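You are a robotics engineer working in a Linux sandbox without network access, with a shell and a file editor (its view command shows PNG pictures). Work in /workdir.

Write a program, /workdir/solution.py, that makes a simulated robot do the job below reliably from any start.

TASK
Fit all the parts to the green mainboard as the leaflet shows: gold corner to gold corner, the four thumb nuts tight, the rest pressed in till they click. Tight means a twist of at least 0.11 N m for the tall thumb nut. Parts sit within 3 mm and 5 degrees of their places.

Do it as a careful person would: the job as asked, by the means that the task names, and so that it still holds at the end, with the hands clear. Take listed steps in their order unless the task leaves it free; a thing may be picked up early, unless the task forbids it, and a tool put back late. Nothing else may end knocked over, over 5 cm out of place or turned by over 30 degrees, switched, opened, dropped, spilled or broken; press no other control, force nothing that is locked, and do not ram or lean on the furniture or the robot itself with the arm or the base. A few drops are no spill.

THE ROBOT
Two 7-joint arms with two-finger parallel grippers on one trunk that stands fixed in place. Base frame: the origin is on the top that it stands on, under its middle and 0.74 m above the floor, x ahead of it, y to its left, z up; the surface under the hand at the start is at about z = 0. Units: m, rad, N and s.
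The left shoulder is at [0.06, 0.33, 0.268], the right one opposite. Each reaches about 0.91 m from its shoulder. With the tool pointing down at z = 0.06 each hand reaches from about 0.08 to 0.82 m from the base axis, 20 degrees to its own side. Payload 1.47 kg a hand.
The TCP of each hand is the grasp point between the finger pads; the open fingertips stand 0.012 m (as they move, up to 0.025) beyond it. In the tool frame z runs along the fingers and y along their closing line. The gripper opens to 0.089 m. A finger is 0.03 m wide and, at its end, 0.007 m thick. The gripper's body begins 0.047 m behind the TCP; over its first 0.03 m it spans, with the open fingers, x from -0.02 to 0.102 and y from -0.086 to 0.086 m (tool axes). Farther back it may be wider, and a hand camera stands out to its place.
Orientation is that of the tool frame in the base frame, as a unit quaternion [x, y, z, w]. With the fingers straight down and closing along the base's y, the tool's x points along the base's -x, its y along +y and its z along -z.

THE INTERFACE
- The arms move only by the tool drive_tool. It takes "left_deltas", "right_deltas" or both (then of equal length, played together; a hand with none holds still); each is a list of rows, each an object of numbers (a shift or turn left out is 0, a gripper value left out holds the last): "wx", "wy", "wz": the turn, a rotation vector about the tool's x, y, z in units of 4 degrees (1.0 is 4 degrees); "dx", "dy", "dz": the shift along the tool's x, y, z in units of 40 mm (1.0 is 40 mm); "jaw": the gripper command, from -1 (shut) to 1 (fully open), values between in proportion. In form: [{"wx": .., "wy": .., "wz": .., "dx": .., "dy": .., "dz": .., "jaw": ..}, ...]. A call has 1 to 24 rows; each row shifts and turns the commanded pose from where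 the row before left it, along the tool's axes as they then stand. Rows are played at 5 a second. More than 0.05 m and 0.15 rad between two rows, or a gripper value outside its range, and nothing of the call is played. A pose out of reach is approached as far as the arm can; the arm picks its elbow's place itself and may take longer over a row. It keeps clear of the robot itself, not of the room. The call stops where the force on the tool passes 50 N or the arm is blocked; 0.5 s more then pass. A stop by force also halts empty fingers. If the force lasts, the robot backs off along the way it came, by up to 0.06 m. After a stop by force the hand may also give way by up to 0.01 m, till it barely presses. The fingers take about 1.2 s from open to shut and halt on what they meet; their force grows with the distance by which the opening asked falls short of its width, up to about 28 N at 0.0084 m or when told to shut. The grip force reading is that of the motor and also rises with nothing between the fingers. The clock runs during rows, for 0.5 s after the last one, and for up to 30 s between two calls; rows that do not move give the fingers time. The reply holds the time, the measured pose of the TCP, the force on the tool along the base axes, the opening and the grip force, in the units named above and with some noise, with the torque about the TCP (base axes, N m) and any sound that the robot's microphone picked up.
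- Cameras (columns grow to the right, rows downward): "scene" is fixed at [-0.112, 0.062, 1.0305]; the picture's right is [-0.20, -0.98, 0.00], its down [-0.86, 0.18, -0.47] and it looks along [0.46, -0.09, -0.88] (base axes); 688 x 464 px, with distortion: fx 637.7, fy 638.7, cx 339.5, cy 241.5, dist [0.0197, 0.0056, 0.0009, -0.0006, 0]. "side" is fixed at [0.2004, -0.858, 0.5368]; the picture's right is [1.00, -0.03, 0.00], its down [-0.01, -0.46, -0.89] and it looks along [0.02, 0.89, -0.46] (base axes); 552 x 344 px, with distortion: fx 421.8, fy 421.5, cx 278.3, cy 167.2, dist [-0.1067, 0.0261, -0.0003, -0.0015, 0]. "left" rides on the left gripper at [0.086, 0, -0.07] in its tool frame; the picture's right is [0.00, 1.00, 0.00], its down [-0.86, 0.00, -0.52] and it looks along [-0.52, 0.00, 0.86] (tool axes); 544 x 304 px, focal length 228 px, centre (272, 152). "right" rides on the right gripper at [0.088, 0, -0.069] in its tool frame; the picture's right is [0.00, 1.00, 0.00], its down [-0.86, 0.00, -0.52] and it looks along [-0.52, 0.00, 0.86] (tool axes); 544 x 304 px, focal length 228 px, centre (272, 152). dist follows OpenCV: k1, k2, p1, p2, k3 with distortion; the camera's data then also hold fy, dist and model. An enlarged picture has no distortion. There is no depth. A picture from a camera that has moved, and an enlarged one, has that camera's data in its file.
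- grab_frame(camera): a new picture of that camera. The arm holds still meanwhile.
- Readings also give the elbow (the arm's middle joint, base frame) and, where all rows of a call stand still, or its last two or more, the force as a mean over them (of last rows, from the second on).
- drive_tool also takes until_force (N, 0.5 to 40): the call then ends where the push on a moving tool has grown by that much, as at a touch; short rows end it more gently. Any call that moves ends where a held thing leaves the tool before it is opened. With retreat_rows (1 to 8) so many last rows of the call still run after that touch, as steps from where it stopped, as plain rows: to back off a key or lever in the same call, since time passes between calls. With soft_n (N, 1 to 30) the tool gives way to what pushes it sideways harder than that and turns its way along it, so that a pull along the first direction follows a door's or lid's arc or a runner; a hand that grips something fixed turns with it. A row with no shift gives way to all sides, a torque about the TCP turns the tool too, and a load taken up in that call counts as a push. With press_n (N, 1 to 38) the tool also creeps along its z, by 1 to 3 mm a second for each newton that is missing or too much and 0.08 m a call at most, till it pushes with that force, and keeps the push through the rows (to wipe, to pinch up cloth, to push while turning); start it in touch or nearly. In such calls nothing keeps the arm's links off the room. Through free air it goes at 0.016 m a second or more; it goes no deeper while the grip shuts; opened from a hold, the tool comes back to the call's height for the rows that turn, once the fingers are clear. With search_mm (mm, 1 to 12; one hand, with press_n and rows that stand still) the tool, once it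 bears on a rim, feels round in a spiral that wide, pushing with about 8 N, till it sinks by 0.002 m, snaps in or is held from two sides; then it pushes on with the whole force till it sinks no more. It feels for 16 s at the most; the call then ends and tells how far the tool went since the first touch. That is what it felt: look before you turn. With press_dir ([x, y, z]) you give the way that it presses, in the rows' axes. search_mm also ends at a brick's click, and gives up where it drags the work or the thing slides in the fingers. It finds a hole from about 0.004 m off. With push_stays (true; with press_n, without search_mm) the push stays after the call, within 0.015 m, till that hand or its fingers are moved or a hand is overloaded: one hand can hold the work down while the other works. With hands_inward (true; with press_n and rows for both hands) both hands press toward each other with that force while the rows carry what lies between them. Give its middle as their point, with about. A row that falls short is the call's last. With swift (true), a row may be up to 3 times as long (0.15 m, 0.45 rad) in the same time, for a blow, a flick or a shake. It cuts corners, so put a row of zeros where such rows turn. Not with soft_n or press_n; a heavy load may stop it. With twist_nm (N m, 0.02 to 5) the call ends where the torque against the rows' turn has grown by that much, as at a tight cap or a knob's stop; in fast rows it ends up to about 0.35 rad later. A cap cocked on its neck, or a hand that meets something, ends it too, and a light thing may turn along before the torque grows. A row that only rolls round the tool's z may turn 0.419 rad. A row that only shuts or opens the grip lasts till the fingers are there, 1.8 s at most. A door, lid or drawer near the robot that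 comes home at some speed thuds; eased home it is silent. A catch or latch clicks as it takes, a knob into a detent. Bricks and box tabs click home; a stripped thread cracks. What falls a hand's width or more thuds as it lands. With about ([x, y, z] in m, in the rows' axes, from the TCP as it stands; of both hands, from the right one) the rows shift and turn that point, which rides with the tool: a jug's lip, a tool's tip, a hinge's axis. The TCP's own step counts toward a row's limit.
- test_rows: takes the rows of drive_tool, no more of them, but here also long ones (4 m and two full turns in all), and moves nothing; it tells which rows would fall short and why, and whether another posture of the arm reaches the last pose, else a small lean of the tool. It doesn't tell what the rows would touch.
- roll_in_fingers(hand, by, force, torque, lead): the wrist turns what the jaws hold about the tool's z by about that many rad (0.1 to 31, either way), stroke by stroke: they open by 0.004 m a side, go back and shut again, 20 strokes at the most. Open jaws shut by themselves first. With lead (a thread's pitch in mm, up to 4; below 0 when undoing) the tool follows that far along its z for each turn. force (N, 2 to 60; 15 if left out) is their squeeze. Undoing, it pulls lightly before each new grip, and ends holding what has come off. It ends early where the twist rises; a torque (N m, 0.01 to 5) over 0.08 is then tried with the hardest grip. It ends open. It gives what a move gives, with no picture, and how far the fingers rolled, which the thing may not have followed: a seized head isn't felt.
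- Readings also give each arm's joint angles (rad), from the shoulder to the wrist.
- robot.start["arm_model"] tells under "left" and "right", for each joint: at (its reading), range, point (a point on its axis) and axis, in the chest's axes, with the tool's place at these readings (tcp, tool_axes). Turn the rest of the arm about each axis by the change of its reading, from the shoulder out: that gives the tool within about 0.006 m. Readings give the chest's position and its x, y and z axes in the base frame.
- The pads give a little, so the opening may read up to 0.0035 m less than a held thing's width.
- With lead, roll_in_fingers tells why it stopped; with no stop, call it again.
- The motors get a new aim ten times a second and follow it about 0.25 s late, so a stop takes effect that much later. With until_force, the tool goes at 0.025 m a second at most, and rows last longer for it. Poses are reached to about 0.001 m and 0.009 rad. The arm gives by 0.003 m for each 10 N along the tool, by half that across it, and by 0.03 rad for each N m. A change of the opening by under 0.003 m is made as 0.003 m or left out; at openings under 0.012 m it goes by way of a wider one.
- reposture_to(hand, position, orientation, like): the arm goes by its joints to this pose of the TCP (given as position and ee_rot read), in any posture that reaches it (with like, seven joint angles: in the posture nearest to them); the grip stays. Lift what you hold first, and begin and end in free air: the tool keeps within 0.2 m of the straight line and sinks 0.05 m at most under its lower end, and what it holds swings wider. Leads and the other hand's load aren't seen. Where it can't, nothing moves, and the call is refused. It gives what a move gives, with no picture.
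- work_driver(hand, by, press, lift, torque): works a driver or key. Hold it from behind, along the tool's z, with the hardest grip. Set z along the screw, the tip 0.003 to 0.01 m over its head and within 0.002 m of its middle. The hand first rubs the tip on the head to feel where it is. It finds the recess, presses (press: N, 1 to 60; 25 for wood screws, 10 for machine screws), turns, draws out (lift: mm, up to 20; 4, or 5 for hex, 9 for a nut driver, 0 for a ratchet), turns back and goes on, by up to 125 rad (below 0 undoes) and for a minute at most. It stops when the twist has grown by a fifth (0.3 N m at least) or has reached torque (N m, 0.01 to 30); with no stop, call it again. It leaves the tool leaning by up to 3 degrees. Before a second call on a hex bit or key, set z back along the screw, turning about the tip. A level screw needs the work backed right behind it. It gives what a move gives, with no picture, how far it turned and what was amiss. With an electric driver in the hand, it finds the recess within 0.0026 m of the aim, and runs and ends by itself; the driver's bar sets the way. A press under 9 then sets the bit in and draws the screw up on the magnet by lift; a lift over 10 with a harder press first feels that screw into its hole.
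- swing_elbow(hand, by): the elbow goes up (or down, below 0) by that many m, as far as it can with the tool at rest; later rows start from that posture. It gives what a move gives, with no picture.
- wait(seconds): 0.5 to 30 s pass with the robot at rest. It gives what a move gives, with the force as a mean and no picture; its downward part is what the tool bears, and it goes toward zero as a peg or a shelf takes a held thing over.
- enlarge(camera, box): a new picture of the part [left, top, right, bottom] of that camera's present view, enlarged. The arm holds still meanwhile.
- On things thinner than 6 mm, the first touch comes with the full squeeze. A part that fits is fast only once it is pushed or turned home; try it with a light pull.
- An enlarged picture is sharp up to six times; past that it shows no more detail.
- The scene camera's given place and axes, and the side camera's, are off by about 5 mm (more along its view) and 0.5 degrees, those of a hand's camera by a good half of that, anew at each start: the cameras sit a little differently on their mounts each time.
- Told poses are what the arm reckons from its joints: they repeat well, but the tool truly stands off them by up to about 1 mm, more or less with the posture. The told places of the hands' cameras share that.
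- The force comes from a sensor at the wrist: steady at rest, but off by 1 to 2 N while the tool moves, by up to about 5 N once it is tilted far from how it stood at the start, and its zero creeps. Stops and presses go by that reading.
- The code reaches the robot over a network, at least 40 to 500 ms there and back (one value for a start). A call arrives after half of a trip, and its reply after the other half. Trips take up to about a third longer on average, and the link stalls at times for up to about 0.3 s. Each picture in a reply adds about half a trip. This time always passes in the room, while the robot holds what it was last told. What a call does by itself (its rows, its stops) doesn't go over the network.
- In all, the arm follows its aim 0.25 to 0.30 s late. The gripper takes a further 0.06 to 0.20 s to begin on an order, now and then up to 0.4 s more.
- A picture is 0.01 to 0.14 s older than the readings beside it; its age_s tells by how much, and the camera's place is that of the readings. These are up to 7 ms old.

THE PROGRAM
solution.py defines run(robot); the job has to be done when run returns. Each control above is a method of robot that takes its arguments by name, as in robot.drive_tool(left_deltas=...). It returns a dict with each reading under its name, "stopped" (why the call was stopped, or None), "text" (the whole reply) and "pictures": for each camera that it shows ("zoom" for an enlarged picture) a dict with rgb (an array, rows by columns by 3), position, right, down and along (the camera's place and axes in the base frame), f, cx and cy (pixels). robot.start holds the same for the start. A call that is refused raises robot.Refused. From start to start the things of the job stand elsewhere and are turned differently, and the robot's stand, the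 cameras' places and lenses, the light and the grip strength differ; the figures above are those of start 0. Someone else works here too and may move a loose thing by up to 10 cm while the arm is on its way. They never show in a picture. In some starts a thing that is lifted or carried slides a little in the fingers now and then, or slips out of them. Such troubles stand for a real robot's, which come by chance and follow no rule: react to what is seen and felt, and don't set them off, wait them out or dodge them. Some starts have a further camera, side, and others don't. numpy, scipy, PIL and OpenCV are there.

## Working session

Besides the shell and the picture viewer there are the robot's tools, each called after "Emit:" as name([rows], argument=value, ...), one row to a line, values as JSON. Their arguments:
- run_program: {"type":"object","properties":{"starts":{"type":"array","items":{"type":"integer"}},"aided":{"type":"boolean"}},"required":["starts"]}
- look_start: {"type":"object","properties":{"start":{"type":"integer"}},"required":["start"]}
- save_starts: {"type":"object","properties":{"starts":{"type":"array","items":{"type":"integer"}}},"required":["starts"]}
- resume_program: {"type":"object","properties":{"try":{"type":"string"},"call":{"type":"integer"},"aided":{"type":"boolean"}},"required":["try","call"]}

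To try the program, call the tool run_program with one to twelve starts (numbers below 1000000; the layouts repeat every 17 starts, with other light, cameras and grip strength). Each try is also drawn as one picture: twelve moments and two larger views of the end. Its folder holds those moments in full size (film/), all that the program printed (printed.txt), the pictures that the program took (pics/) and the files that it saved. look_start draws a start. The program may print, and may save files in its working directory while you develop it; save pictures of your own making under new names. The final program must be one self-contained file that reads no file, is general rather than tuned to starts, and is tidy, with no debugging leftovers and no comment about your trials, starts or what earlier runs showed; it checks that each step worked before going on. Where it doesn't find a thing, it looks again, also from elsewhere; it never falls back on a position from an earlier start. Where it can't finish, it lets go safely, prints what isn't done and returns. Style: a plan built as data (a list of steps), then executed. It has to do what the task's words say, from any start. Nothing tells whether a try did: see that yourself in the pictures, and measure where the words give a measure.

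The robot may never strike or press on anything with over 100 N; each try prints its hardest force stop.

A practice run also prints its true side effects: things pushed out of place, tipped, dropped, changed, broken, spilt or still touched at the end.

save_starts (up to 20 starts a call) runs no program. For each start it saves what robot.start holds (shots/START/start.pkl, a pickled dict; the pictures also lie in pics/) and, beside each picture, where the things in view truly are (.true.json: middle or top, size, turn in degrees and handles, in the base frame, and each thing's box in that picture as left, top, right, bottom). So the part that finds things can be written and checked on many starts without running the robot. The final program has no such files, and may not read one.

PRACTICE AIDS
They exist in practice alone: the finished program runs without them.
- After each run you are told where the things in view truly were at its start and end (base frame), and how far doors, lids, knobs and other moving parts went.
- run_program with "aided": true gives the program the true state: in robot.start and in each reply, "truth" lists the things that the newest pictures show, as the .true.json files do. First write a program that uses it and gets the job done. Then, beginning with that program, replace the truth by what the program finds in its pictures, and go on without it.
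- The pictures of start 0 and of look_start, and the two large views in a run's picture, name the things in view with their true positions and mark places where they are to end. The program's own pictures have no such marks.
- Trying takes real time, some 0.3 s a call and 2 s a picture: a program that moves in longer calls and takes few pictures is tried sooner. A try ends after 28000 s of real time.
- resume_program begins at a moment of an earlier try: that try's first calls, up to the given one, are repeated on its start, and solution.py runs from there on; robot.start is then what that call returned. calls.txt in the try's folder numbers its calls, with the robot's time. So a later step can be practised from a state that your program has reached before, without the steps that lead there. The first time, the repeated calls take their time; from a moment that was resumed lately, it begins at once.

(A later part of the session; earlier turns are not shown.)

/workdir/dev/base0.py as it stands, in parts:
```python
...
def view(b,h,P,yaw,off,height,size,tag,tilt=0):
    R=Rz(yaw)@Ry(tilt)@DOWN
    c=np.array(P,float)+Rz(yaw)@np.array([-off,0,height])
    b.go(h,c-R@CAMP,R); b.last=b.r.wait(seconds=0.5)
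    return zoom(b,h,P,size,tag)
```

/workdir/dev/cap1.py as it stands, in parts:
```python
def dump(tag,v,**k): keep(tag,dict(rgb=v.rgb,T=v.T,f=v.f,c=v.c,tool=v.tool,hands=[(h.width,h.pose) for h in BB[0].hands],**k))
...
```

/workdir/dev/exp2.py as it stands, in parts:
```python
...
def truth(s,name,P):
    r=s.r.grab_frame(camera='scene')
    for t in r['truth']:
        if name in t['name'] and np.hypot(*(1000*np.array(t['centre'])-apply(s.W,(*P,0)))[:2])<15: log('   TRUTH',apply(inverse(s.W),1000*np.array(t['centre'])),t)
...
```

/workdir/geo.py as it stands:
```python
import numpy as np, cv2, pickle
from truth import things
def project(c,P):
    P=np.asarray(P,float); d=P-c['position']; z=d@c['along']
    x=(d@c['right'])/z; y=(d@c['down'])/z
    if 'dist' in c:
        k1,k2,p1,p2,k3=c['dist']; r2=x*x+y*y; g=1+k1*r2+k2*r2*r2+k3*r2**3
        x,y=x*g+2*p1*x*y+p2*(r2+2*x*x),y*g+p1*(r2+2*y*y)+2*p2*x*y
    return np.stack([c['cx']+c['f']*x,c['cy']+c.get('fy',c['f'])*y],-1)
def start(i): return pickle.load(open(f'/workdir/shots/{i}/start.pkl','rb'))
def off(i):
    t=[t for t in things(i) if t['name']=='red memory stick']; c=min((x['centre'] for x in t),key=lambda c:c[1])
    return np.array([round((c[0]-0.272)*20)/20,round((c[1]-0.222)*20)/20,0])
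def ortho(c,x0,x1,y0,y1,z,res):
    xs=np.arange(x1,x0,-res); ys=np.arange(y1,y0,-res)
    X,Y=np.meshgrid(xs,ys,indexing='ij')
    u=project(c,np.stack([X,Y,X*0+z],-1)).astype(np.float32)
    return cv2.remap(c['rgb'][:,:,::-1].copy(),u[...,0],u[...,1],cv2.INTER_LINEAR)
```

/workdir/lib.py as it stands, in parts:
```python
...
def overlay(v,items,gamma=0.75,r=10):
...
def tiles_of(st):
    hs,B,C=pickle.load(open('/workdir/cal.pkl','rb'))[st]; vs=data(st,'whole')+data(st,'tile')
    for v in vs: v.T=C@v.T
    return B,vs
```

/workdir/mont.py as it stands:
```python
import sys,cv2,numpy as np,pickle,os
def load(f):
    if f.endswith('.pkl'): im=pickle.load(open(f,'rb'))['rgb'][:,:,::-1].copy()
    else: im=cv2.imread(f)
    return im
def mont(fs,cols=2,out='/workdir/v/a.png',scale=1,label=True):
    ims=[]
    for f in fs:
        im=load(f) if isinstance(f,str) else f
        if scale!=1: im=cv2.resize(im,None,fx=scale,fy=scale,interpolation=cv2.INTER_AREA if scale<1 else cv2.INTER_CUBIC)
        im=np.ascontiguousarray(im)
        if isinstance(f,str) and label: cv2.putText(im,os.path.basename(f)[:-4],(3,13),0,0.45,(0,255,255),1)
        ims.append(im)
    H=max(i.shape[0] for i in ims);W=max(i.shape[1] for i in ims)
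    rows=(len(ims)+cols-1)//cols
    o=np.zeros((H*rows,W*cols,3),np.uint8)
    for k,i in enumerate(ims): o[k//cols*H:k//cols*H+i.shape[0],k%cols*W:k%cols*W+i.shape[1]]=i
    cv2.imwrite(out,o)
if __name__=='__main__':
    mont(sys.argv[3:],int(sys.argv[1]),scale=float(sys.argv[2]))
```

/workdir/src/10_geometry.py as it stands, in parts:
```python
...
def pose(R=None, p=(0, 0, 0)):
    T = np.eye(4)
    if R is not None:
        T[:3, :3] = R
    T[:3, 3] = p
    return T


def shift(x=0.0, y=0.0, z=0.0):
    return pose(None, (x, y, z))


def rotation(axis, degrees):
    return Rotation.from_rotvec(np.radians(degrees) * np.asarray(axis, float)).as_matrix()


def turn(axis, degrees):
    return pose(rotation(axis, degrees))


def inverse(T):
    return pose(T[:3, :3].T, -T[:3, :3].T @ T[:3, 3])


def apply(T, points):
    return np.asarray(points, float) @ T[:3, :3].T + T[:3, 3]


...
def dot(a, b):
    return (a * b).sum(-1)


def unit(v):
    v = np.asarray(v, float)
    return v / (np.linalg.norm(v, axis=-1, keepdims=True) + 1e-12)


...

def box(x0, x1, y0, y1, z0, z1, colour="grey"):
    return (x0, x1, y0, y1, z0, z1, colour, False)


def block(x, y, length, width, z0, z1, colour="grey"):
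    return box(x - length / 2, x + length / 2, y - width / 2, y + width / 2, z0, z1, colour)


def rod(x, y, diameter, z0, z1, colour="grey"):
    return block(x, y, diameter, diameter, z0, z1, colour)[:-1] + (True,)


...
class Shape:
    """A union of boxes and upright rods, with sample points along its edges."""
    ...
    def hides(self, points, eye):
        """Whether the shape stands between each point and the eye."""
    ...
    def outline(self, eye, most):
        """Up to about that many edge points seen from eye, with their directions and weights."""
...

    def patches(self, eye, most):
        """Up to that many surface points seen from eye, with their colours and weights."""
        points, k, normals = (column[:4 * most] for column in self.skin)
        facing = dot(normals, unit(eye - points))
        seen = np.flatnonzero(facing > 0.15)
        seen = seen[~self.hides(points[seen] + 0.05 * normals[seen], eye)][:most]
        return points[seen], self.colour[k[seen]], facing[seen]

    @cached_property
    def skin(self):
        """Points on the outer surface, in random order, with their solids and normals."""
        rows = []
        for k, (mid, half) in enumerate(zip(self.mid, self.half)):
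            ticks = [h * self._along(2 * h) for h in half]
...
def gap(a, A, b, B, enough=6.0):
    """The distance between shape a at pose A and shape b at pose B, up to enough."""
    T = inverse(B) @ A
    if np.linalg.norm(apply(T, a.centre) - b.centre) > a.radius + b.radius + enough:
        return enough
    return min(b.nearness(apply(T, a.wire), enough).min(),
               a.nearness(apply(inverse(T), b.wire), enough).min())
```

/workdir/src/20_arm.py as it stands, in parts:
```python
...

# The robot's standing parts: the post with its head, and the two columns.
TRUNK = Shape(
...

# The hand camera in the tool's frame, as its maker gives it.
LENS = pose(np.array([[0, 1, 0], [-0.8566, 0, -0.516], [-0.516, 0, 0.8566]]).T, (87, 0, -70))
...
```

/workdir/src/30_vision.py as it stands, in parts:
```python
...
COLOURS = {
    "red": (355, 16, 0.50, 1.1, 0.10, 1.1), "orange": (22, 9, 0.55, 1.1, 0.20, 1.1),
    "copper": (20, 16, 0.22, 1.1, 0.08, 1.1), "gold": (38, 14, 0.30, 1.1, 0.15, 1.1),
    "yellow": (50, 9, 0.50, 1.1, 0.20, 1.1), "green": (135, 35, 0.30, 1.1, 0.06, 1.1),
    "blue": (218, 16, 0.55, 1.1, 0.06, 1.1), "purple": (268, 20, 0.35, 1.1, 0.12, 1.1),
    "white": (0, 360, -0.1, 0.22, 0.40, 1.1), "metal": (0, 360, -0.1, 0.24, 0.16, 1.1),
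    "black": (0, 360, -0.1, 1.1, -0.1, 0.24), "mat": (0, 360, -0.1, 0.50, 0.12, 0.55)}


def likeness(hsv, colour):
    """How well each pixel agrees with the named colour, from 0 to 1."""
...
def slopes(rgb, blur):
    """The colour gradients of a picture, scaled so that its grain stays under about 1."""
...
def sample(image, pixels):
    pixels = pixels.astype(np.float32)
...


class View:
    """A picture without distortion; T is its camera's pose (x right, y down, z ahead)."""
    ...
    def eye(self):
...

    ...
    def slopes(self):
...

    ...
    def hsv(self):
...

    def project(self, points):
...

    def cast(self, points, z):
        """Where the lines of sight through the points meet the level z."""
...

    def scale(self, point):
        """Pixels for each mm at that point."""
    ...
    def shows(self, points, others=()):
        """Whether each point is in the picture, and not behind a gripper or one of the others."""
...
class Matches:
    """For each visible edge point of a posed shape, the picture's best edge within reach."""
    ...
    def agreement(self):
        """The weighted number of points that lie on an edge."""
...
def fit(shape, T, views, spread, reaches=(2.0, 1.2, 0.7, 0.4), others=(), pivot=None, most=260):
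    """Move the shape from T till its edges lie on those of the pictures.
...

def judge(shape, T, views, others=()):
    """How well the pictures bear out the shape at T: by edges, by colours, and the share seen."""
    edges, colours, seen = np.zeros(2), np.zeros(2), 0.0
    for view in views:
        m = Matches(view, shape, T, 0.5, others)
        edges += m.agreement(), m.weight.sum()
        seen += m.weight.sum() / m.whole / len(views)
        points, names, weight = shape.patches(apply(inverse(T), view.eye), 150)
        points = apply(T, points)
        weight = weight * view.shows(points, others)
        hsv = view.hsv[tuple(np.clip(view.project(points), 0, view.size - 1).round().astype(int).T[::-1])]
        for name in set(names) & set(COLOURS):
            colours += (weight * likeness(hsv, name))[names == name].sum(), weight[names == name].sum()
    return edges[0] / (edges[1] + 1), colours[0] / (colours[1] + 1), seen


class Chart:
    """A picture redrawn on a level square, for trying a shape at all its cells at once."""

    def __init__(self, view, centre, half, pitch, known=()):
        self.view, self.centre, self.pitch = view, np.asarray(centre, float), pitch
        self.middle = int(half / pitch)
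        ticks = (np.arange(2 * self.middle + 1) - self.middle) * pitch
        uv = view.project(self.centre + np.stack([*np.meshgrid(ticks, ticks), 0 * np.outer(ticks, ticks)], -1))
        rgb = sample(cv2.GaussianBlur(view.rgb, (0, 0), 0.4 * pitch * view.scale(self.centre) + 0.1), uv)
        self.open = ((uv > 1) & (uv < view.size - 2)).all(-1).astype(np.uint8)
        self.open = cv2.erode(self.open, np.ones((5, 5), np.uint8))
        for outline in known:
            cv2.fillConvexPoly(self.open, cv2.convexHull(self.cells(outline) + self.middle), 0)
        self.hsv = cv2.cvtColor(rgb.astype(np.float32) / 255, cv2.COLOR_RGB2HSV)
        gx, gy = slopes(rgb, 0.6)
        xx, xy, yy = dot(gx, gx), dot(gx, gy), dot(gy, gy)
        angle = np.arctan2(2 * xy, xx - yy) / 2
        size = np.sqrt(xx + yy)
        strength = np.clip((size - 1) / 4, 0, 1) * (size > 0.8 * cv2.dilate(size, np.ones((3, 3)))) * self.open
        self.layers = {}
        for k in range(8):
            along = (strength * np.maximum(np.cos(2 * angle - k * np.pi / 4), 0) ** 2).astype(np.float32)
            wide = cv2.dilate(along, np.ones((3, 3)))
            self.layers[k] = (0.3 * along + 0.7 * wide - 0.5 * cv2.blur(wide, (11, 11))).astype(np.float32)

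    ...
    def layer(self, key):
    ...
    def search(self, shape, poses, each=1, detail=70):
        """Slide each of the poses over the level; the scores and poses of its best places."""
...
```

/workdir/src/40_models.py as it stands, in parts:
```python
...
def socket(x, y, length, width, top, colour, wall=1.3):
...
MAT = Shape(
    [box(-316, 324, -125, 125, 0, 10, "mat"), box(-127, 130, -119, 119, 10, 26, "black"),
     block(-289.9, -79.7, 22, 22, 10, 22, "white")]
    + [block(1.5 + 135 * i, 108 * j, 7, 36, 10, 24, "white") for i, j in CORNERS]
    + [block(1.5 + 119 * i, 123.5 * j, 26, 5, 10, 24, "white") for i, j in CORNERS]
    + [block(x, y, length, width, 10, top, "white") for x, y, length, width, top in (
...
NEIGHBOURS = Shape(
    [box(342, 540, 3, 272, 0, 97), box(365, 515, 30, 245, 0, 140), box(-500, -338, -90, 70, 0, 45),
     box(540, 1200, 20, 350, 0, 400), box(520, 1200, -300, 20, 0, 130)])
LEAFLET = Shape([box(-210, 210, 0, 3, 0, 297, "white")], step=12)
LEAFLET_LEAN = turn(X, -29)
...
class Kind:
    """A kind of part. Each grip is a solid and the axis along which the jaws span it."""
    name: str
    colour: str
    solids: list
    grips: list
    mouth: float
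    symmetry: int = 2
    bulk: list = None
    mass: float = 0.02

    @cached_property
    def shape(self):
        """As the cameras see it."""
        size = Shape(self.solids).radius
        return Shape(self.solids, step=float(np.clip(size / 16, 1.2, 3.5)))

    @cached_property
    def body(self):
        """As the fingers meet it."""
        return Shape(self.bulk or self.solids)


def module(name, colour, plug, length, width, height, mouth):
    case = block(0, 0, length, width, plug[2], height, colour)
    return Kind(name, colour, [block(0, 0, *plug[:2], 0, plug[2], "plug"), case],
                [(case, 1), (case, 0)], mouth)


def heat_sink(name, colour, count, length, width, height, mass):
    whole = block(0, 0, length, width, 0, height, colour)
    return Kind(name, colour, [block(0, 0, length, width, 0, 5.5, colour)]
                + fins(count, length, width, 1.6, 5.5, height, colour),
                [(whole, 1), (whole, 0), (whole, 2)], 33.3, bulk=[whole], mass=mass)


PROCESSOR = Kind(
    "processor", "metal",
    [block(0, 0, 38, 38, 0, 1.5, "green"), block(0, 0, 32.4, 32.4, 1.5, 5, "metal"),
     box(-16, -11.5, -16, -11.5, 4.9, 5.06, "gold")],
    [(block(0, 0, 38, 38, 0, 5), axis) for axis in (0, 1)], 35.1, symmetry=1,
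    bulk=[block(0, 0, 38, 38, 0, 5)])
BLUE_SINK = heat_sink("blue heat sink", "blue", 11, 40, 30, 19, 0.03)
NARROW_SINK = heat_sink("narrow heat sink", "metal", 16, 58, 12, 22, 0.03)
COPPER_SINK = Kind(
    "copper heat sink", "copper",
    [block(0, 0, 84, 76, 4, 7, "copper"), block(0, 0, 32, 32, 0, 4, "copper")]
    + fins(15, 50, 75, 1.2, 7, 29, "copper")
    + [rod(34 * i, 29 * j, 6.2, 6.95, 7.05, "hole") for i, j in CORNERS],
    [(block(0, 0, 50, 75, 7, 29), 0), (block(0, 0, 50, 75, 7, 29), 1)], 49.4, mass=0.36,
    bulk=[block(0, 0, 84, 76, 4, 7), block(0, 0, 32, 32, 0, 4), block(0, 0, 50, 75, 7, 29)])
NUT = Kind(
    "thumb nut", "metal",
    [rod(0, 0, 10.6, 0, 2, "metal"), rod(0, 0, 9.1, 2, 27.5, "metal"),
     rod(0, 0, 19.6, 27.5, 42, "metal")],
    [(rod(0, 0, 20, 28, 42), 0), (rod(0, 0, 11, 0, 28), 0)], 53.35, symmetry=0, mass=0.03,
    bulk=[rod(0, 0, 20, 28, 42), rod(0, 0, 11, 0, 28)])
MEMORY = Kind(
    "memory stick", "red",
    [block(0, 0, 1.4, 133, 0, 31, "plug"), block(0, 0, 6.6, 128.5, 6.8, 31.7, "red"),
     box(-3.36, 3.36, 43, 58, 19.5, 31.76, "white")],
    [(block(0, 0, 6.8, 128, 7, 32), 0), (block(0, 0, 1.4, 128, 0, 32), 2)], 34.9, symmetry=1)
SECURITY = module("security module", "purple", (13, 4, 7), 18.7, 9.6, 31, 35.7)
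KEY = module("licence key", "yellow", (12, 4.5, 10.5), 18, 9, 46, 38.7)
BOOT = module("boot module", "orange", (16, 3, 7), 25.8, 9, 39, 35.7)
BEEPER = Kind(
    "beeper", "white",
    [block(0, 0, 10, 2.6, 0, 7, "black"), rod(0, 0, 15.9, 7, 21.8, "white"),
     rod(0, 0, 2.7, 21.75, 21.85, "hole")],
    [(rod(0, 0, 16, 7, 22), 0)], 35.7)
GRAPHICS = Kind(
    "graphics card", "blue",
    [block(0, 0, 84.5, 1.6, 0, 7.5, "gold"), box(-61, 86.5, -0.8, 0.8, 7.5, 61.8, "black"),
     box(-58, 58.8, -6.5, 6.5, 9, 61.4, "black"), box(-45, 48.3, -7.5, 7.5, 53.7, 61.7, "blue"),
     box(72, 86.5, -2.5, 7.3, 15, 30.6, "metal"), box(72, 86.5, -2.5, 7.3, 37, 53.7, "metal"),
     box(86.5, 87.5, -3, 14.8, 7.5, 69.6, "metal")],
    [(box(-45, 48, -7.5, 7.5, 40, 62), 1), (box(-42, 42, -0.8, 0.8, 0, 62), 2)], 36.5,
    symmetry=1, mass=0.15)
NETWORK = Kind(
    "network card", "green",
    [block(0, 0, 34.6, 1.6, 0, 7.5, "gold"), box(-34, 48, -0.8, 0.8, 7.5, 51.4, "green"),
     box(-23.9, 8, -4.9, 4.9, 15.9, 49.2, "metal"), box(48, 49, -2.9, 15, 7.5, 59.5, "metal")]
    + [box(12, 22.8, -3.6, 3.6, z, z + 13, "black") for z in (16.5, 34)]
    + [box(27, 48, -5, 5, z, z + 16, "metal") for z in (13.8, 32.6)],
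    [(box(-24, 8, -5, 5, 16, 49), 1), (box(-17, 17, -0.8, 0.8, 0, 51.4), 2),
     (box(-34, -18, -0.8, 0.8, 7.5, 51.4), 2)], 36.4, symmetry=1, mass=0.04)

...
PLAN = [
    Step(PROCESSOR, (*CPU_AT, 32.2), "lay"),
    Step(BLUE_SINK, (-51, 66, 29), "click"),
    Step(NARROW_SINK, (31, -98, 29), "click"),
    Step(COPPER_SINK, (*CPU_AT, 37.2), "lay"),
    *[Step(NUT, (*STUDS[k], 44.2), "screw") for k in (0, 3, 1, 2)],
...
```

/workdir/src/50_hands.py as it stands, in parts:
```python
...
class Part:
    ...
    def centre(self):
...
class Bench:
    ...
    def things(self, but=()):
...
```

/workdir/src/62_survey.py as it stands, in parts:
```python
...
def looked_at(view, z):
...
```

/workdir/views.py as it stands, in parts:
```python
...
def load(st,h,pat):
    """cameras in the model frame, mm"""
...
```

View /workdir/v/a.png

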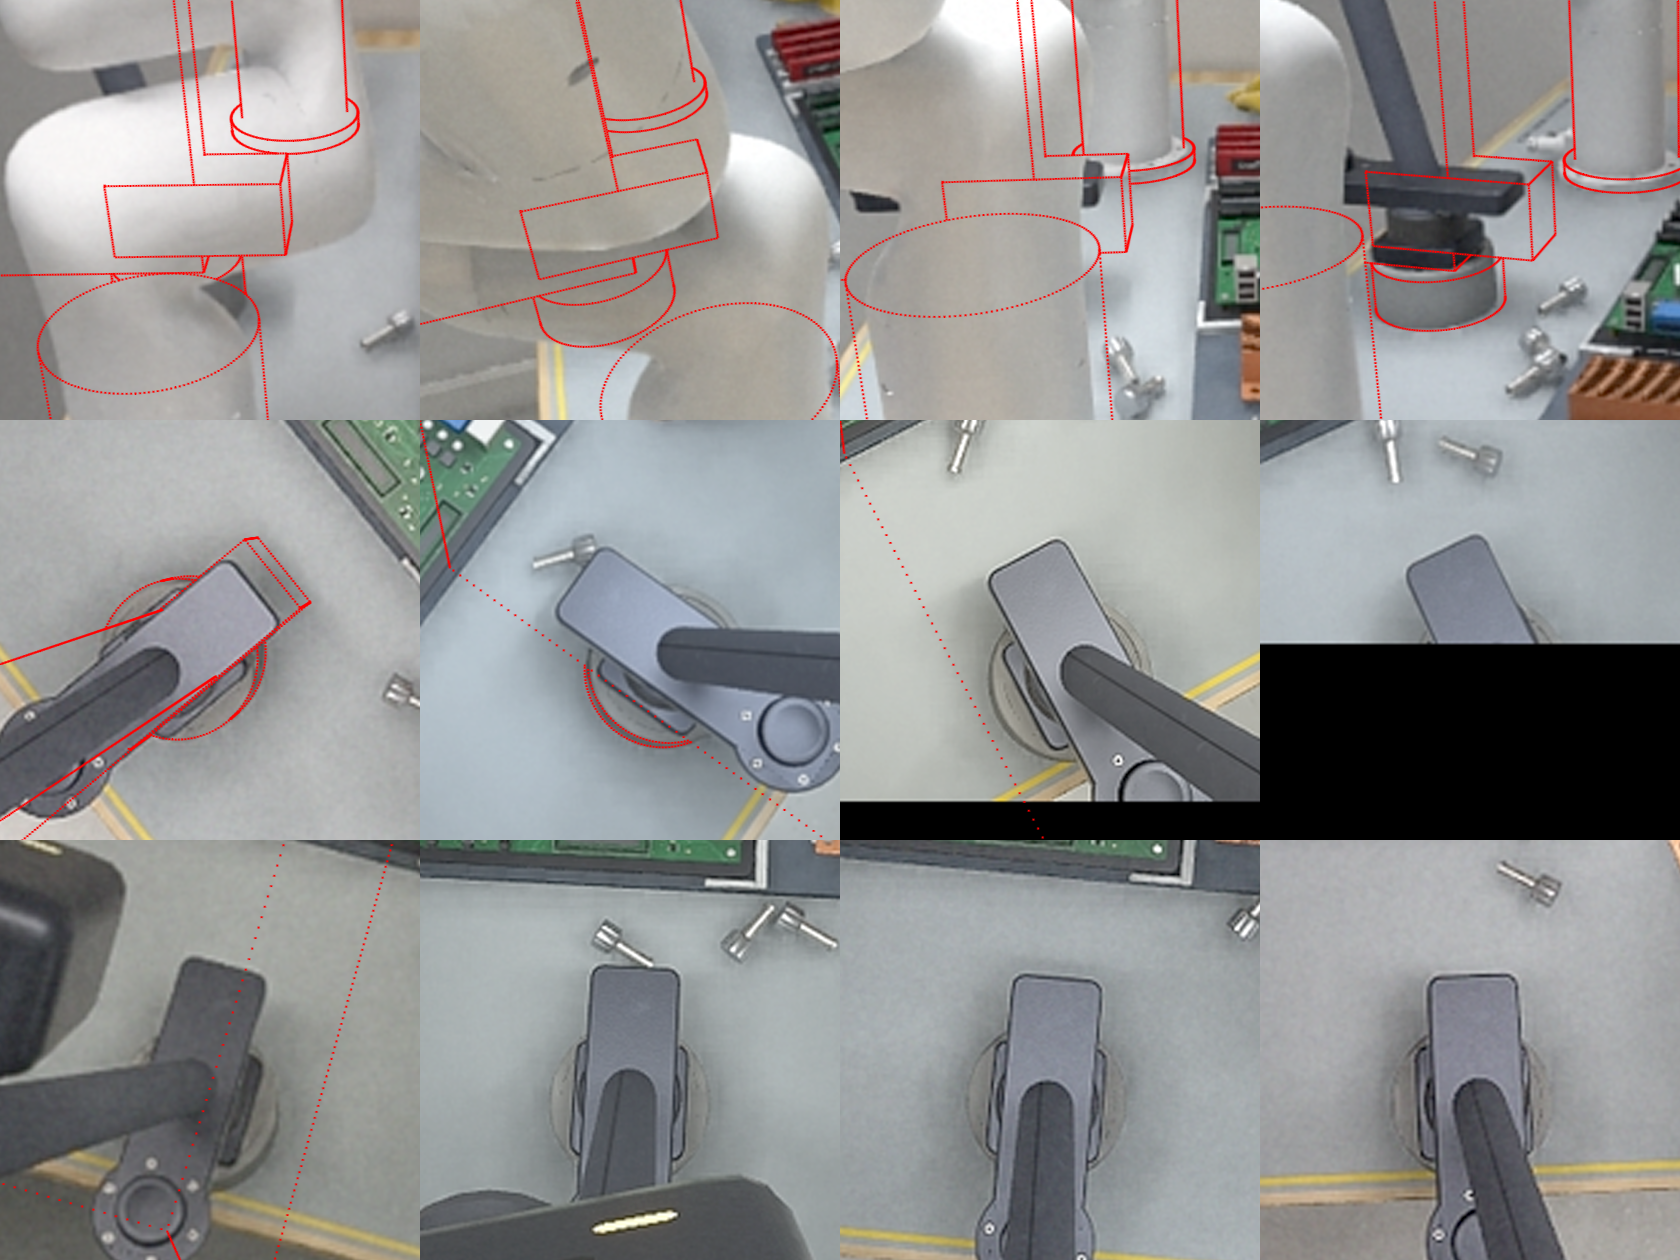

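```bash
cd /workdir && python3 - <<'E'
s=open('src/20_arm.py').read()
a=s.index("# The robot's standing parts"); b=s.index("# The hand camera in the tool")
s=s[:a]+'''# The robot's standing parts: the post on its swivel, and the two columns.
TRUNK = Shape(
    [rod(0, 0, 98, 0, 40), block(0, 0, 76, 76, 40, 92), box(-120, 69, -26, 26, 90, 118),
     box(-160, 20, -22, 22, 118, 700)]
    + [rod(60, y, diameter, 0, top) for y in (-330, 330)
       for diameter, top in ((128, 14), (106, 190))])

'''+s[b:]
open('src/20_arm.py','w').write(s)

s=open('src/30_vision.py').read()
a=s.index("class Chart:"); b=s.index("        self.hsv = cv2.cvtColor(rgb.astype")
s=s[:a]+'''class Chart:
    """A picture redrawn on a level square, for trying a shape at all its cells at once.

    Whatever the known things cover in the picture is left out.
    """

    def __init__(self, view, centre, half, pitch, known=()):
        self.view, self.centre, self.pitch = view, np.asarray(centre, float), pitch
        self.middle = int(half / pitch)
        x, y = np.meshgrid(*[np.arange(-self.middle, self.middle + 1) * pitch] * 2)
        grid = self.centre + np.stack([x, y, 0 * x], -1)
        blur = 0.4 * pitch * view.scale(self.centre) + 0.1
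        rgb = sample(cv2.GaussianBlur(view.rgb, (0, 0), blur), view.project(grid))
        shown = view.shows(view.cast(grid[::2, ::2], 0), known).astype(np.uint8)
        self.open = cv2.erode(cv2.resize(shown, x.shape), np.ones((3, 3), np.uint8))
'''+s[b:]
open('src/30_vision.py','w').write(s)

s=open('src/40_models.py').read()
s=s.replace('''    """A kind of part. Each grip is a solid and the axis along which the jaws span it."""
    name: str
    colour: str
    solids: list
    grips: list
    mouth: float
''','''    """A kind of part.

    Each grip is a solid and the axis along which the jaws span it. Each rest is a direction
    of the part that can point up as it lies. Mouth is the height at which it meets its socket.
    Symmetry is the number of ways round that it fits, or 0 for any.
    """
    name: str
    colour: str
    solids: list
    grips: list
    rests: list
    mouth: float
''')
s=s.replace("[(case, 1), (case, 0)], mouth)","[(case, 1), (case, 0)], [Z, Y, X], mouth)")
s=s.replace("[(whole, 1), (whole, 0), (whole, 2)], 33.3,","[(whole, 1), (whole, 0), (whole, 2)], [Z, Y, X, -Z], 33.3,")
s=s.replace("for axis in (0, 1)], 35.1,","for axis in (0, 1)], [Z, -Z], 35.1,")
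s=s.replace("(block(0, 0, 50, 75, 7, 29), 1)], 49.4,","(block(0, 0, 50, 75, 7, 29), 1)], [Z, -Z, Y], 49.4,")
s=s.replace("(rod(0, 0, 11, 0, 28), 0)], 53.35,","(rod(0, 0, 11, 0, 28), 0)], [X + 0.16 * Z, Z, -Z], 53.35,")
s=s.replace("(block(0, 0, 1.4, 128, 0, 32), 2)], 34.9,","(block(0, 0, 1.4, 128, 0, 32), 2)], [Z, X, -X], 34.9,")
s=s.replace("[(rod(0, 0, 16, 7, 22), 0)], 35.7)","[(rod(0, 0, 16, 7, 22), 0)], [Z, X, Y, X + Y, X - Y, -Z], 35.7)")
s=s.replace("0, 62), 2)], 36.5,","0, 62), 2)], [Z, Y, -Y], 36.5,")
s=s.replace("7.5, 51.4), 2)], 36.4,","7.5, 51.4), 2)], [Z, Y, -Y], 36.4,")
s=s.replace('''        return Shape(self.bulk or self.solids)
''','''        return Shape(self.bulk or self.solids)

    @property
    def pitch(self):
        """The size of the cells in which to search for it."""
        return 1.2 if self.shape.radius < 35 else 2.0

    def stances(self, centre, level, lean=0):
        """Poses in which it can rest on that level under the centre, also leaning so far."""
        leans = [np.eye(3)] + [rotation(axis, lean) for axis in (X, -X, Y, -Y) if lean]
        poses = []
        for up in unit(self.rests):
            flat = Rotation.align_vectors([Z], [up])[0].as_matrix()
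            round_z = self.symmetry if abs(up[2]) > 0.99 else 1
            for yaw, R in itertools.product(range(0, 360 // (round_z or 360), 10), leans):
                T = pose(rotation(Z, yaw) @ R @ flat) @ shift(*-self.shape.centre)
                poses.append(shift(*centre[:2], level - apply(T, self.body.wire)[:, 2].min()) @ T)
        return poses
''')
open('src/40_models.py','w').write(s)
E
cat > t_scan.py <<'E'
exec(open('lib.py').read())
KINDS=list(dict.fromkeys(s.kind for s in PLAN))
def level(B,p):
    x,y,_=apply(inverse(B),p)
    return 30 if abs(x)<125 and abs(y)<115 else 11 if -316<x<324 and abs(y)<125 else 0
def leaflet(v,B):
    ch=Chart(v,apply(B,(0,260,120)),330,3.0,[(MAT,B)]); out=[]
    for _,T in ch.search(LEAFLET,[B@shift(0,190)@turn(Z,a)@LEAFLET_LEAN for a in range(-20,21,2)],each=2,detail=160)[:12]:
        T=pose(T[:3,:3],v.cast(T[:3,3],0)); out.append(fit(LEAFLET,T,[v],(10,10,.1,.7,.1,3),(4,3,2,1.5),pivot=pose(B[:3,:3],T[:3,3])))
    return max(out,key=lambda T:judge(LEAFLET,T,[v])[0])
TN={'processor':'new processor','memory stick':'red memory stick','thumb nut':'tall thumb nut'}
def one(st):
    B,vs=tiles_of(st); L=leaflet(vs[0],B); known=[(TRUNK,np.eye(4)),(NEIGHBOURS,B),(LEAFLET,L),(Shape(MAT.solids[1:2]),B)]
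    tr=truth.things(st%17); res={k:[] for k in KINDS}; t=time.time()
    for v in vs[1:]:
        c=looked_at(v,20); charts={p:Chart(v,c,200,p,known) for p in (1.2,2.0)}
        for k in KINDS:
            ch=charts[k.pitch]
            if (ch.layer(k.colour)>0).sum()*k.pitch**2<0.15*k.shape.radius**2: continue
            n=sum(s.kind is k for s in PLAN); got=[]
            for sc,T in ch.search(k.shape,k.stances(c,10),each=n):
                p=apply(T,k.shape.centre)
                if sum(np.linalg.norm(p-q)<0.5*k.shape.radius*(1 if k is not MEMORY else .3) for q in got)>=2: continue
                got.append(p)
                q=v.cast(p,p[2]-10+level(B,p)); T=shift(*q-p)@T
                T=fit(k.shape,T,[v],(3,3,1,10,10,6),(2.5,1.5,1,.6),most=120)
                res[k].append((np.array(judge(k.shape,T,[v])),sc,T,v.name))
                if len(got)>=2*n+2: break
    lines=[f'--- {st%17} {time.time()-t:.0f}s']
    for k in KINDS:
        n=sum(s.kind is k for s in PLAN); rs=sorted(res[k],key=lambda r:-(r[0][0]+.5*r[0][1])*min(1,r[0][2]/.7)); got=[]; txt=''
        for j,sc,T,nm in rs:
            p=apply(T,k.shape.centre)
            if any(np.linalg.norm(p-q)<15 for q in got): continue
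            got.append(p); d=min([np.linalg.norm(1000*np.array(x['centre'])-p) for x in tr if x['name']==TN.get(k.name,k.name)],default=-1)
            txt+=f' | {"*" if d<15 else " "}{j[0]:.2f} {j[1]:.2f} s{sc:.2f} d{d:.0f}'
            if len(got)>n: break
        lines.append(f'{k.name[:8]:9}'+txt)
    return '\n'.join(lines)
if __name__=='__main__':
    for st in map(int,sys.argv[1:]): print(one(st))
E
export OMP_NUM_THREADS=1; python3 t_scan.py 17 > v/o1.txt & python3 t_scan.py 26 ; wait; cat v/o1.txt
```

```text
--- 9 10s
processo  | *0.41 0.76 s0.45 d12 |  0.39 0.69 s0.50 d188
blue hea  | *0.89 0.96 s0.55 d15 |  0.65 0.40 s0.39 d577
narrow h  |  0.77 0.98 s0.51 d196 |  0.61 0.97 s0.68 d264
copper h  | *0.56 0.94 s0.62 d5 |  0.57 0.59 s0.36 d26
thumb nu  | *0.60 0.99 s0.50 d1 | *0.57 0.99 s0.52 d12 | *0.51 0.99 s0.53 d4 |  0.47 0.96 s0.51 d493 | *0.45 0.99 s0.50 d1
memory s  | *0.85 0.55 s0.54 d2 | *0.81 0.57 s0.46 d2 | *0.79 0.48 s0.51 d3 | *0.74 0.51 s0.48 d1 |  0.66 0.45 s0.45 d21
security  | *0.75 0.71 s0.43 d1
licence   | *0.65 0.75 s0.57 d-1 | *0.44 0.51 s0.33 d-1
beeper    | *0.82 0.99 s0.83 d-1 | *0.70 0.85 s0.57 d-1
boot mod  | *0.88 0.72 s0.39 d1 |  0.77 0.80 s0.55 d158
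graphics  | *0.56 0.83 s0.44 d2 |  0.35 0.24 s0.25 d77
network   | *0.55 0.92 s0.60 d1 |  0.38 0.83 s0.53 d23
--- 0 10s
processo  |  0.52 0.83 s0.61 d193 | *0.53 0.70 s0.62 d12
blue hea  | *0.88 0.96 s0.59 d1 |  0.69 0.51 s0.34 d490
narrow h  |  0.84 0.96 s0.90 d134 | *0.81 0.99 s0.55 d3
copper h  | *0.48 0.57 s0.48 d6 |  0.32 0.85 s0.37 d36
thumb nu  | *0.69 0.99 s0.60 d1 |  0.55 0.99 s0.57 d83 | *0.53 0.99 s0.61 d2 |  0.50 0.97 s0.56 d152 |  0.48 0.99 s0.54 d19
memory s  | *0.85 0.93 s0.51 d1 | *0.85 0.91 s0.47 d3 | *0.82 0.66 s0.58 d2 | *0.82 0.63 s0.58 d1 |  0.69 0.82 s0.51 d25
security  |  0.63 0.67 s0.36 d16 | *0.59 0.63 s0.45 d5
licence   | *0.65 0.77 s0.52 d-1 | *0.37 0.62 s0.31 d-1
beeper    | *0.74 0.78 s0.60 d-1 | *0.55 0.89 s0.53 d-1
boot mod  | *0.84 0.78 s0.55 d2 |  0.67 0.65 s0.56 d274
graphics  | *0.57 0.83 s0.37 d2 | *0.41 0.79 s0.35 d14
network   | *0.48 0.87 s0.57 d10 |  0.36 0.52 s0.45 d76
```

```bash
cd /workdir && python3 - <<'E'
s=open('src/30_vision.py').read()
a=s.index("def judge("); 
s=s[:a]+'''def judge(shape, T, views, others=()):
    """How well the pictures bear out the shape at T: by edges, by colours, and the share seen."""
    edges, colours, seen = np.zeros(2), np.zeros(2), 0.0
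    for view in views:
        m = Matches(view, shape, T, 0.5, others)
        edges += m.agreement(), m.weight.sum()
        seen += m.weight.sum() / m.whole / len(views)
        points, names, weight = shape.patches(apply(inverse(T), view.eye), 150)
        points = apply(T, points)
        weight = weight * view.shows(points, others)
        columns, rows = np.clip(view.project(points), 0, view.size - 1).round().astype(int).T
        for name in set(names):
            k = names == name
            colours += weight[k] @ likeness(view.hsv[rows[k], columns[k]], name), weight[k].sum()
    return edges[0] / (edges[1] + 1), colours[0] / (colours[1] + 0.02), seen


def merit(shape, T, views, others=()):
    """The judgement as one number: 0 for nothing there, 1 for a perfect match."""
    edges, colours, seen = judge(shape, T, views, others)
    return edges * np.sqrt(colours) * min(1.0, seen / 0.6)


class Chart:
    """A picture redrawn on a level square, for trying a shape at all its cells at once."""

    def __init__(self, view, centre, half, pitch):
        self.view, self.centre, self.pitch = view, np.asarray(centre, float), pitch
        self.middle = int(half / pitch)
        x, y = np.meshgrid(*[np.arange(-self.middle, self.middle + 1) * pitch] * 2)
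        grid = self.centre + np.stack([x, y, 0 * x], -1)
        blur = 0.4 * pitch * view.scale(self.centre) + 0.1
        rgb = sample(cv2.GaussianBlur(view.rgb, (0, 0), blur), view.project(grid))
        self.hsv = cv2.cvtColor(rgb.astype(np.float32) / 255, cv2.COLOR_RGB2HSV)
        gx, gy = slopes(rgb, 0.6)
        xx, xy, yy = dot(gx, gx), dot(gx, gy), dot(gy, gy)
        size = np.sqrt(xx + yy)
        self.angle = np.arctan2(2 * xy, xx - yy) / 2
        self.strength = np.clip((size - 1) / 4, 0, 1) * (size > 0.8 * cv2.dilate(size, SQUARE))
        self.ground = view.cast(grid[::2, ::2], 0)
        self.shown = np.ones(self.ground.shape[:2], bool)
        self.cover([])

    def cover(self, things):
        """Leave out what these things hide."""
        self.shown &= self.view.shows(self.ground, things)
        self.open = cv2.erode(cv2.resize(self.shown.astype(np.uint8), self.angle.shape), SQUARE)
        self.layers = {}
        return self

    def cells(self, points):
        flat = self.view.cast(points, self.centre[2]) - self.centre
        return np.round(np.clip(flat[:, :2] / self.pitch, -9999, 9999)).astype(np.int32)

    def layer(self, key):
        """The evidence at each cell for a colour, or for an edge in one of eight directions."""
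        if key not in self.layers:
            if key in COLOURS:
                layer = np.where(self.open, likeness(self.hsv, key), 0.2) - 0.5
            else:
                along = np.maximum(np.cos(2 * self.angle - key * np.pi / 4), 0) ** 2
                along = (along * self.strength * self.open).astype(np.float32)
                wide = cv2.dilate(along, SQUARE)
                layer = 0.3 * along + 0.7 * wide - 0.5 * cv2.blur(wide, (11, 11))
            self.layers[key] = layer.astype(np.float32)
        return self.layers[key]

    def total(self, cells, keys, weights):
        """For each cell, the weighted sum of the keyed layers at these offsets from it."""
        n = len(self.open)
        result = np.zeros((n, n), np.float32)
        weights = weights / (weights.sum() + 1e-9)
        for (x, y), key, w in zip(cells.tolist(), keys.tolist(), weights.tolist()):
            if max(abs(x), abs(y)) < n:
                to = result[max(-y, 0):n - max(y, 0), max(-x, 0):n - max(x, 0)]
                layer = self.layer(key)[max(y, 0):n + min(y, 0), max(x, 0):n + min(x, 0)]
                cv2.scaleAdd(layer, w, to, to)
        return result

    def places(self, shape, T, count=1, detail=70):
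        """Slide the shape over the level from T; the scores and poses of its best places."""
        eye, level = apply(inverse(T), self.view.eye), self.centre[2]
        local, tangent, weight = shape.outline(eye, detail)
        a, b = (self.view.cast(apply(T, p), level) for p in (local, local + tangent))
        across = np.round(np.arctan2((b - a)[:, 0], (a - b)[:, 1]) * 8 / np.pi).astype(int) % 8
        weight = weight * np.minimum(np.linalg.norm(b - a, axis=1), 1)
        score = self.total(self.cells(a), across, weight)
        points, names, weight = shape.patches(eye, detail // 2)
        score += 0.5 * self.total(self.cells(apply(T, points)), names, weight)
        depth = (apply(T, shape.centre) - self.view.eye)[2] / (level - self.view.eye[2])
        found = []
        for _ in range(count):
            _, best, _, cell = cv2.minMaxLoc(score)
            found.append((best, shift(*(np.array(cell) - self.middle) * self.pitch * depth) @ T))
            cv2.circle(score, cell, int(0.3 * shape.radius / self.pitch), -1, -1)
        return found

    def search(self, shape, poses, count=1, detail=70):
        """The best places for all of the poses, the best first."""
        return sorted((place for T in poses for place in self.places(shape, T, count, detail)),
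                      key=lambda place: -place[0])
'''
s=s.replace('''"mat": (0, 360, -0.1, 0.50, 0.12, 0.55)}
''','''"mat": (0, 360, -0.1, 0.50, 0.12, 0.55)}
SQUARE = np.ones((3, 3), np.uint8)
''')
open('src/30_vision.py','w').write(s)
s=open('src/10_geometry.py').read()
a=s.index("    def patches("); b=s.index("    @cached_property\n    def skin")
s=s[:a]+'''    def patches(self, eye, most):
        """Up to that many surface points seen from eye, with their colours and weights.

        A colour that covers little still gets a fair share of the weight.
        """
        points, k, normals = (column[:4 * most] for column in self.skin)
        facing = dot(normals, unit(eye - points))
        seen = np.flatnonzero((facing > 0.15) & (self.colour[k] != ""))
        seen = seen[~self.hides(points[seen] + 0.05 * normals[seen], eye)][:most]
        names, weight = self.colour[k[seen]], facing[seen]
        return points[seen], names, weight / np.sqrt((names[:, None] == names) @ weight + 1)

'''+s[b:]
s=s.replace('colour="grey"','colour=""')
open('src/10_geometry.py','w').write(s)
s=open('src/40_models.py').read()
s=s.replace(', "plug")',')').replace(', "hole")',')')
open('src/40_models.py','w').write(s)
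E
cat > t_scan.py <<'E'
exec(open('lib.py').read())
KINDS=[COPPER_SINK,GRAPHICS,MEMORY,NETWORK,BLUE_SINK,SECURITY,KEY,BOOT,NARROW_SINK,PROCESSOR,NUT,BEEPER]
def level(B,p):
    x,y,_=apply(inverse(B),p)
    return 30 if abs(x)<125 and abs(y)<115 else 11 if -316<x<324 and abs(y)<125 else 0
def leaflet(v,B):
    ch=Chart(v,apply(B,(0,260,120)),330,3.0).cover([(MAT,B)]); out=[]
    for _,T in ch.search(LEAFLET,[B@shift(0,190)@turn(Z,a)@LEAFLET_LEAN for a in range(-20,21,2)],2,detail=160)[:12]:
        T=pose(T[:3,:3],v.cast(T[:3,3],0)); out.append(fit(LEAFLET,T,[v],(10,10,.1,.7,.1,3),(4,3,2,1.5),pivot=pose(B[:3,:3],T[:3,3])))
    return max(out,key=lambda T:judge(LEAFLET,T,[v])[0])
TN={'processor':'new processor','memory stick':'red memory stick','thumb nut':'tall thumb nut'}
def crop(v,P,size,out=150):
    s=v.scale(P); k=out/(size*s); c=v.project(P)
    M=np.array([[k,0,out/2-k*c[0]],[0,k,out/2-k*c[1]]]); rgb=cv2.warpAffine(v.rgb,M,(out,out),flags=cv2.INTER_CUBIC)
    cc=M@np.r_[v.c,1]; return View(rgb,v.T,v.f*k,*cc)
def one(st):
    B,vs=tiles_of(st); L=leaflet(vs[0],B); known=[(TRUNK,np.eye(4)),(NEIGHBOURS,B),(LEAFLET,L),(Shape(MAT.solids[1:2]),B)]
    tr=truth.things(st%17); t=time.time(); vs=vs[1:]
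    charts=[Chart(v,looked_at(v,20),200,p).cover(known) for p in (1.2,2.0) for v in vs]
    out=[]; parts=[]
    for k in KINDS:
        n=sum(s.kind is k for s in PLAN); res=[]; raw=[]
        for ch in charts:
            if ch.pitch==k.pitch and (ch.layer(k.colour)>0).sum()*k.pitch**2>0.15*k.shape.radius**2:
                raw+=[(sc,T,ch.view) for sc,T in ch.search(k.shape,k.stances(ch.centre,10),n)]
        got=[]
        for sc,T,v in sorted(raw,key=lambda r:-r[0]):
            p=apply(T,k.shape.centre)
            if sum(np.linalg.norm(p-q)<12 for q in got)>=4: continue
            got.append(p)
            q=v.cast(p,p[2]-10+level(B,p)); T=shift(*q-p)@T
            T=fit(k.shape,T,[v],(3,3,1,10,10,6),(2.5,1.5,1,.6),most=120)
            res.append((merit(k.shape,T,[v],parts),judge(k.shape,T,[v],parts),sc,T,v))
            if len(got)>=8*n+12: break
        acc=[]
        for m,j,sc,T,v in sorted(res,key=lambda r:-r[0]):
            p=apply(T,k.shape.centre)
            if any(gap(k.body,T,k.body,A)<-2 or np.linalg.norm(p-apply(A,k.shape.centre))<10 for A in acc): continue
            acc.append(T); d=min([np.linalg.norm(1000*np.array(x['centre'])-p) for x in tr if x['name']==TN.get(k.name,k.name)],default=-1)
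            im=overlay(crop(v,p,2.6*k.shape.radius,110),[(k.shape,T,(0,0,255) if len(acc)>n else (0,255,0),120)],r=7)
            cv2.putText(im,f'{m:.2f} s{sc:.2f}',(1,10),0,.38,(0,255,255)); cv2.putText(im,f'{st%17} d{d:.0f}',(1,106),0,.38,(0,255,255))
            out.append((k.name,len(acc)>n,m,j,sc,d,im))
            if len(acc)>n: break
        new=[(k.body,T) for T in acc[:n]]; parts+=new
        for ch in charts: ch.cover(new)
    print(st,f'{time.time()-t:.0f}s'); return out
if __name__=='__main__':
    from multiprocessing import Pool
    R=Pool(2).map(one,range(17,34),1); pickle.dump(R,open('v/scan.pkl','wb'))
E
cat > t_scanv.py <<'E'
exec(open('lib.py').read())
R=pickle.load(open('v/scan.pkl','rb')); rows=[]
for nm in sys.argv[1:]:
    cols=[[o[-1] for o in r if o[0].startswith(nm)] for r in R]
    for i in range(max(map(len,cols))): rows+=[c[i] if i<len(c) else np.zeros((110,110,3),np.uint8) for c in cols]
mont(rows,17)
E
export OMP_NUM_THREADS=1; time python3 t_scan.py | tr '\n' ' '; python3 t_scanv.py narrow proc thumb beeper secur
```

```text
18 15s 19 15s 21 15s 23 14s 25 13s 27 14s 29 14s 31 16s 17 15s 20 16s 22 15s 24 14s 26 13s 28 15s 30 14s 32 14s 33 17s 
real	2m14.683s
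user	4m9.403s
sys	0m0.933s
```

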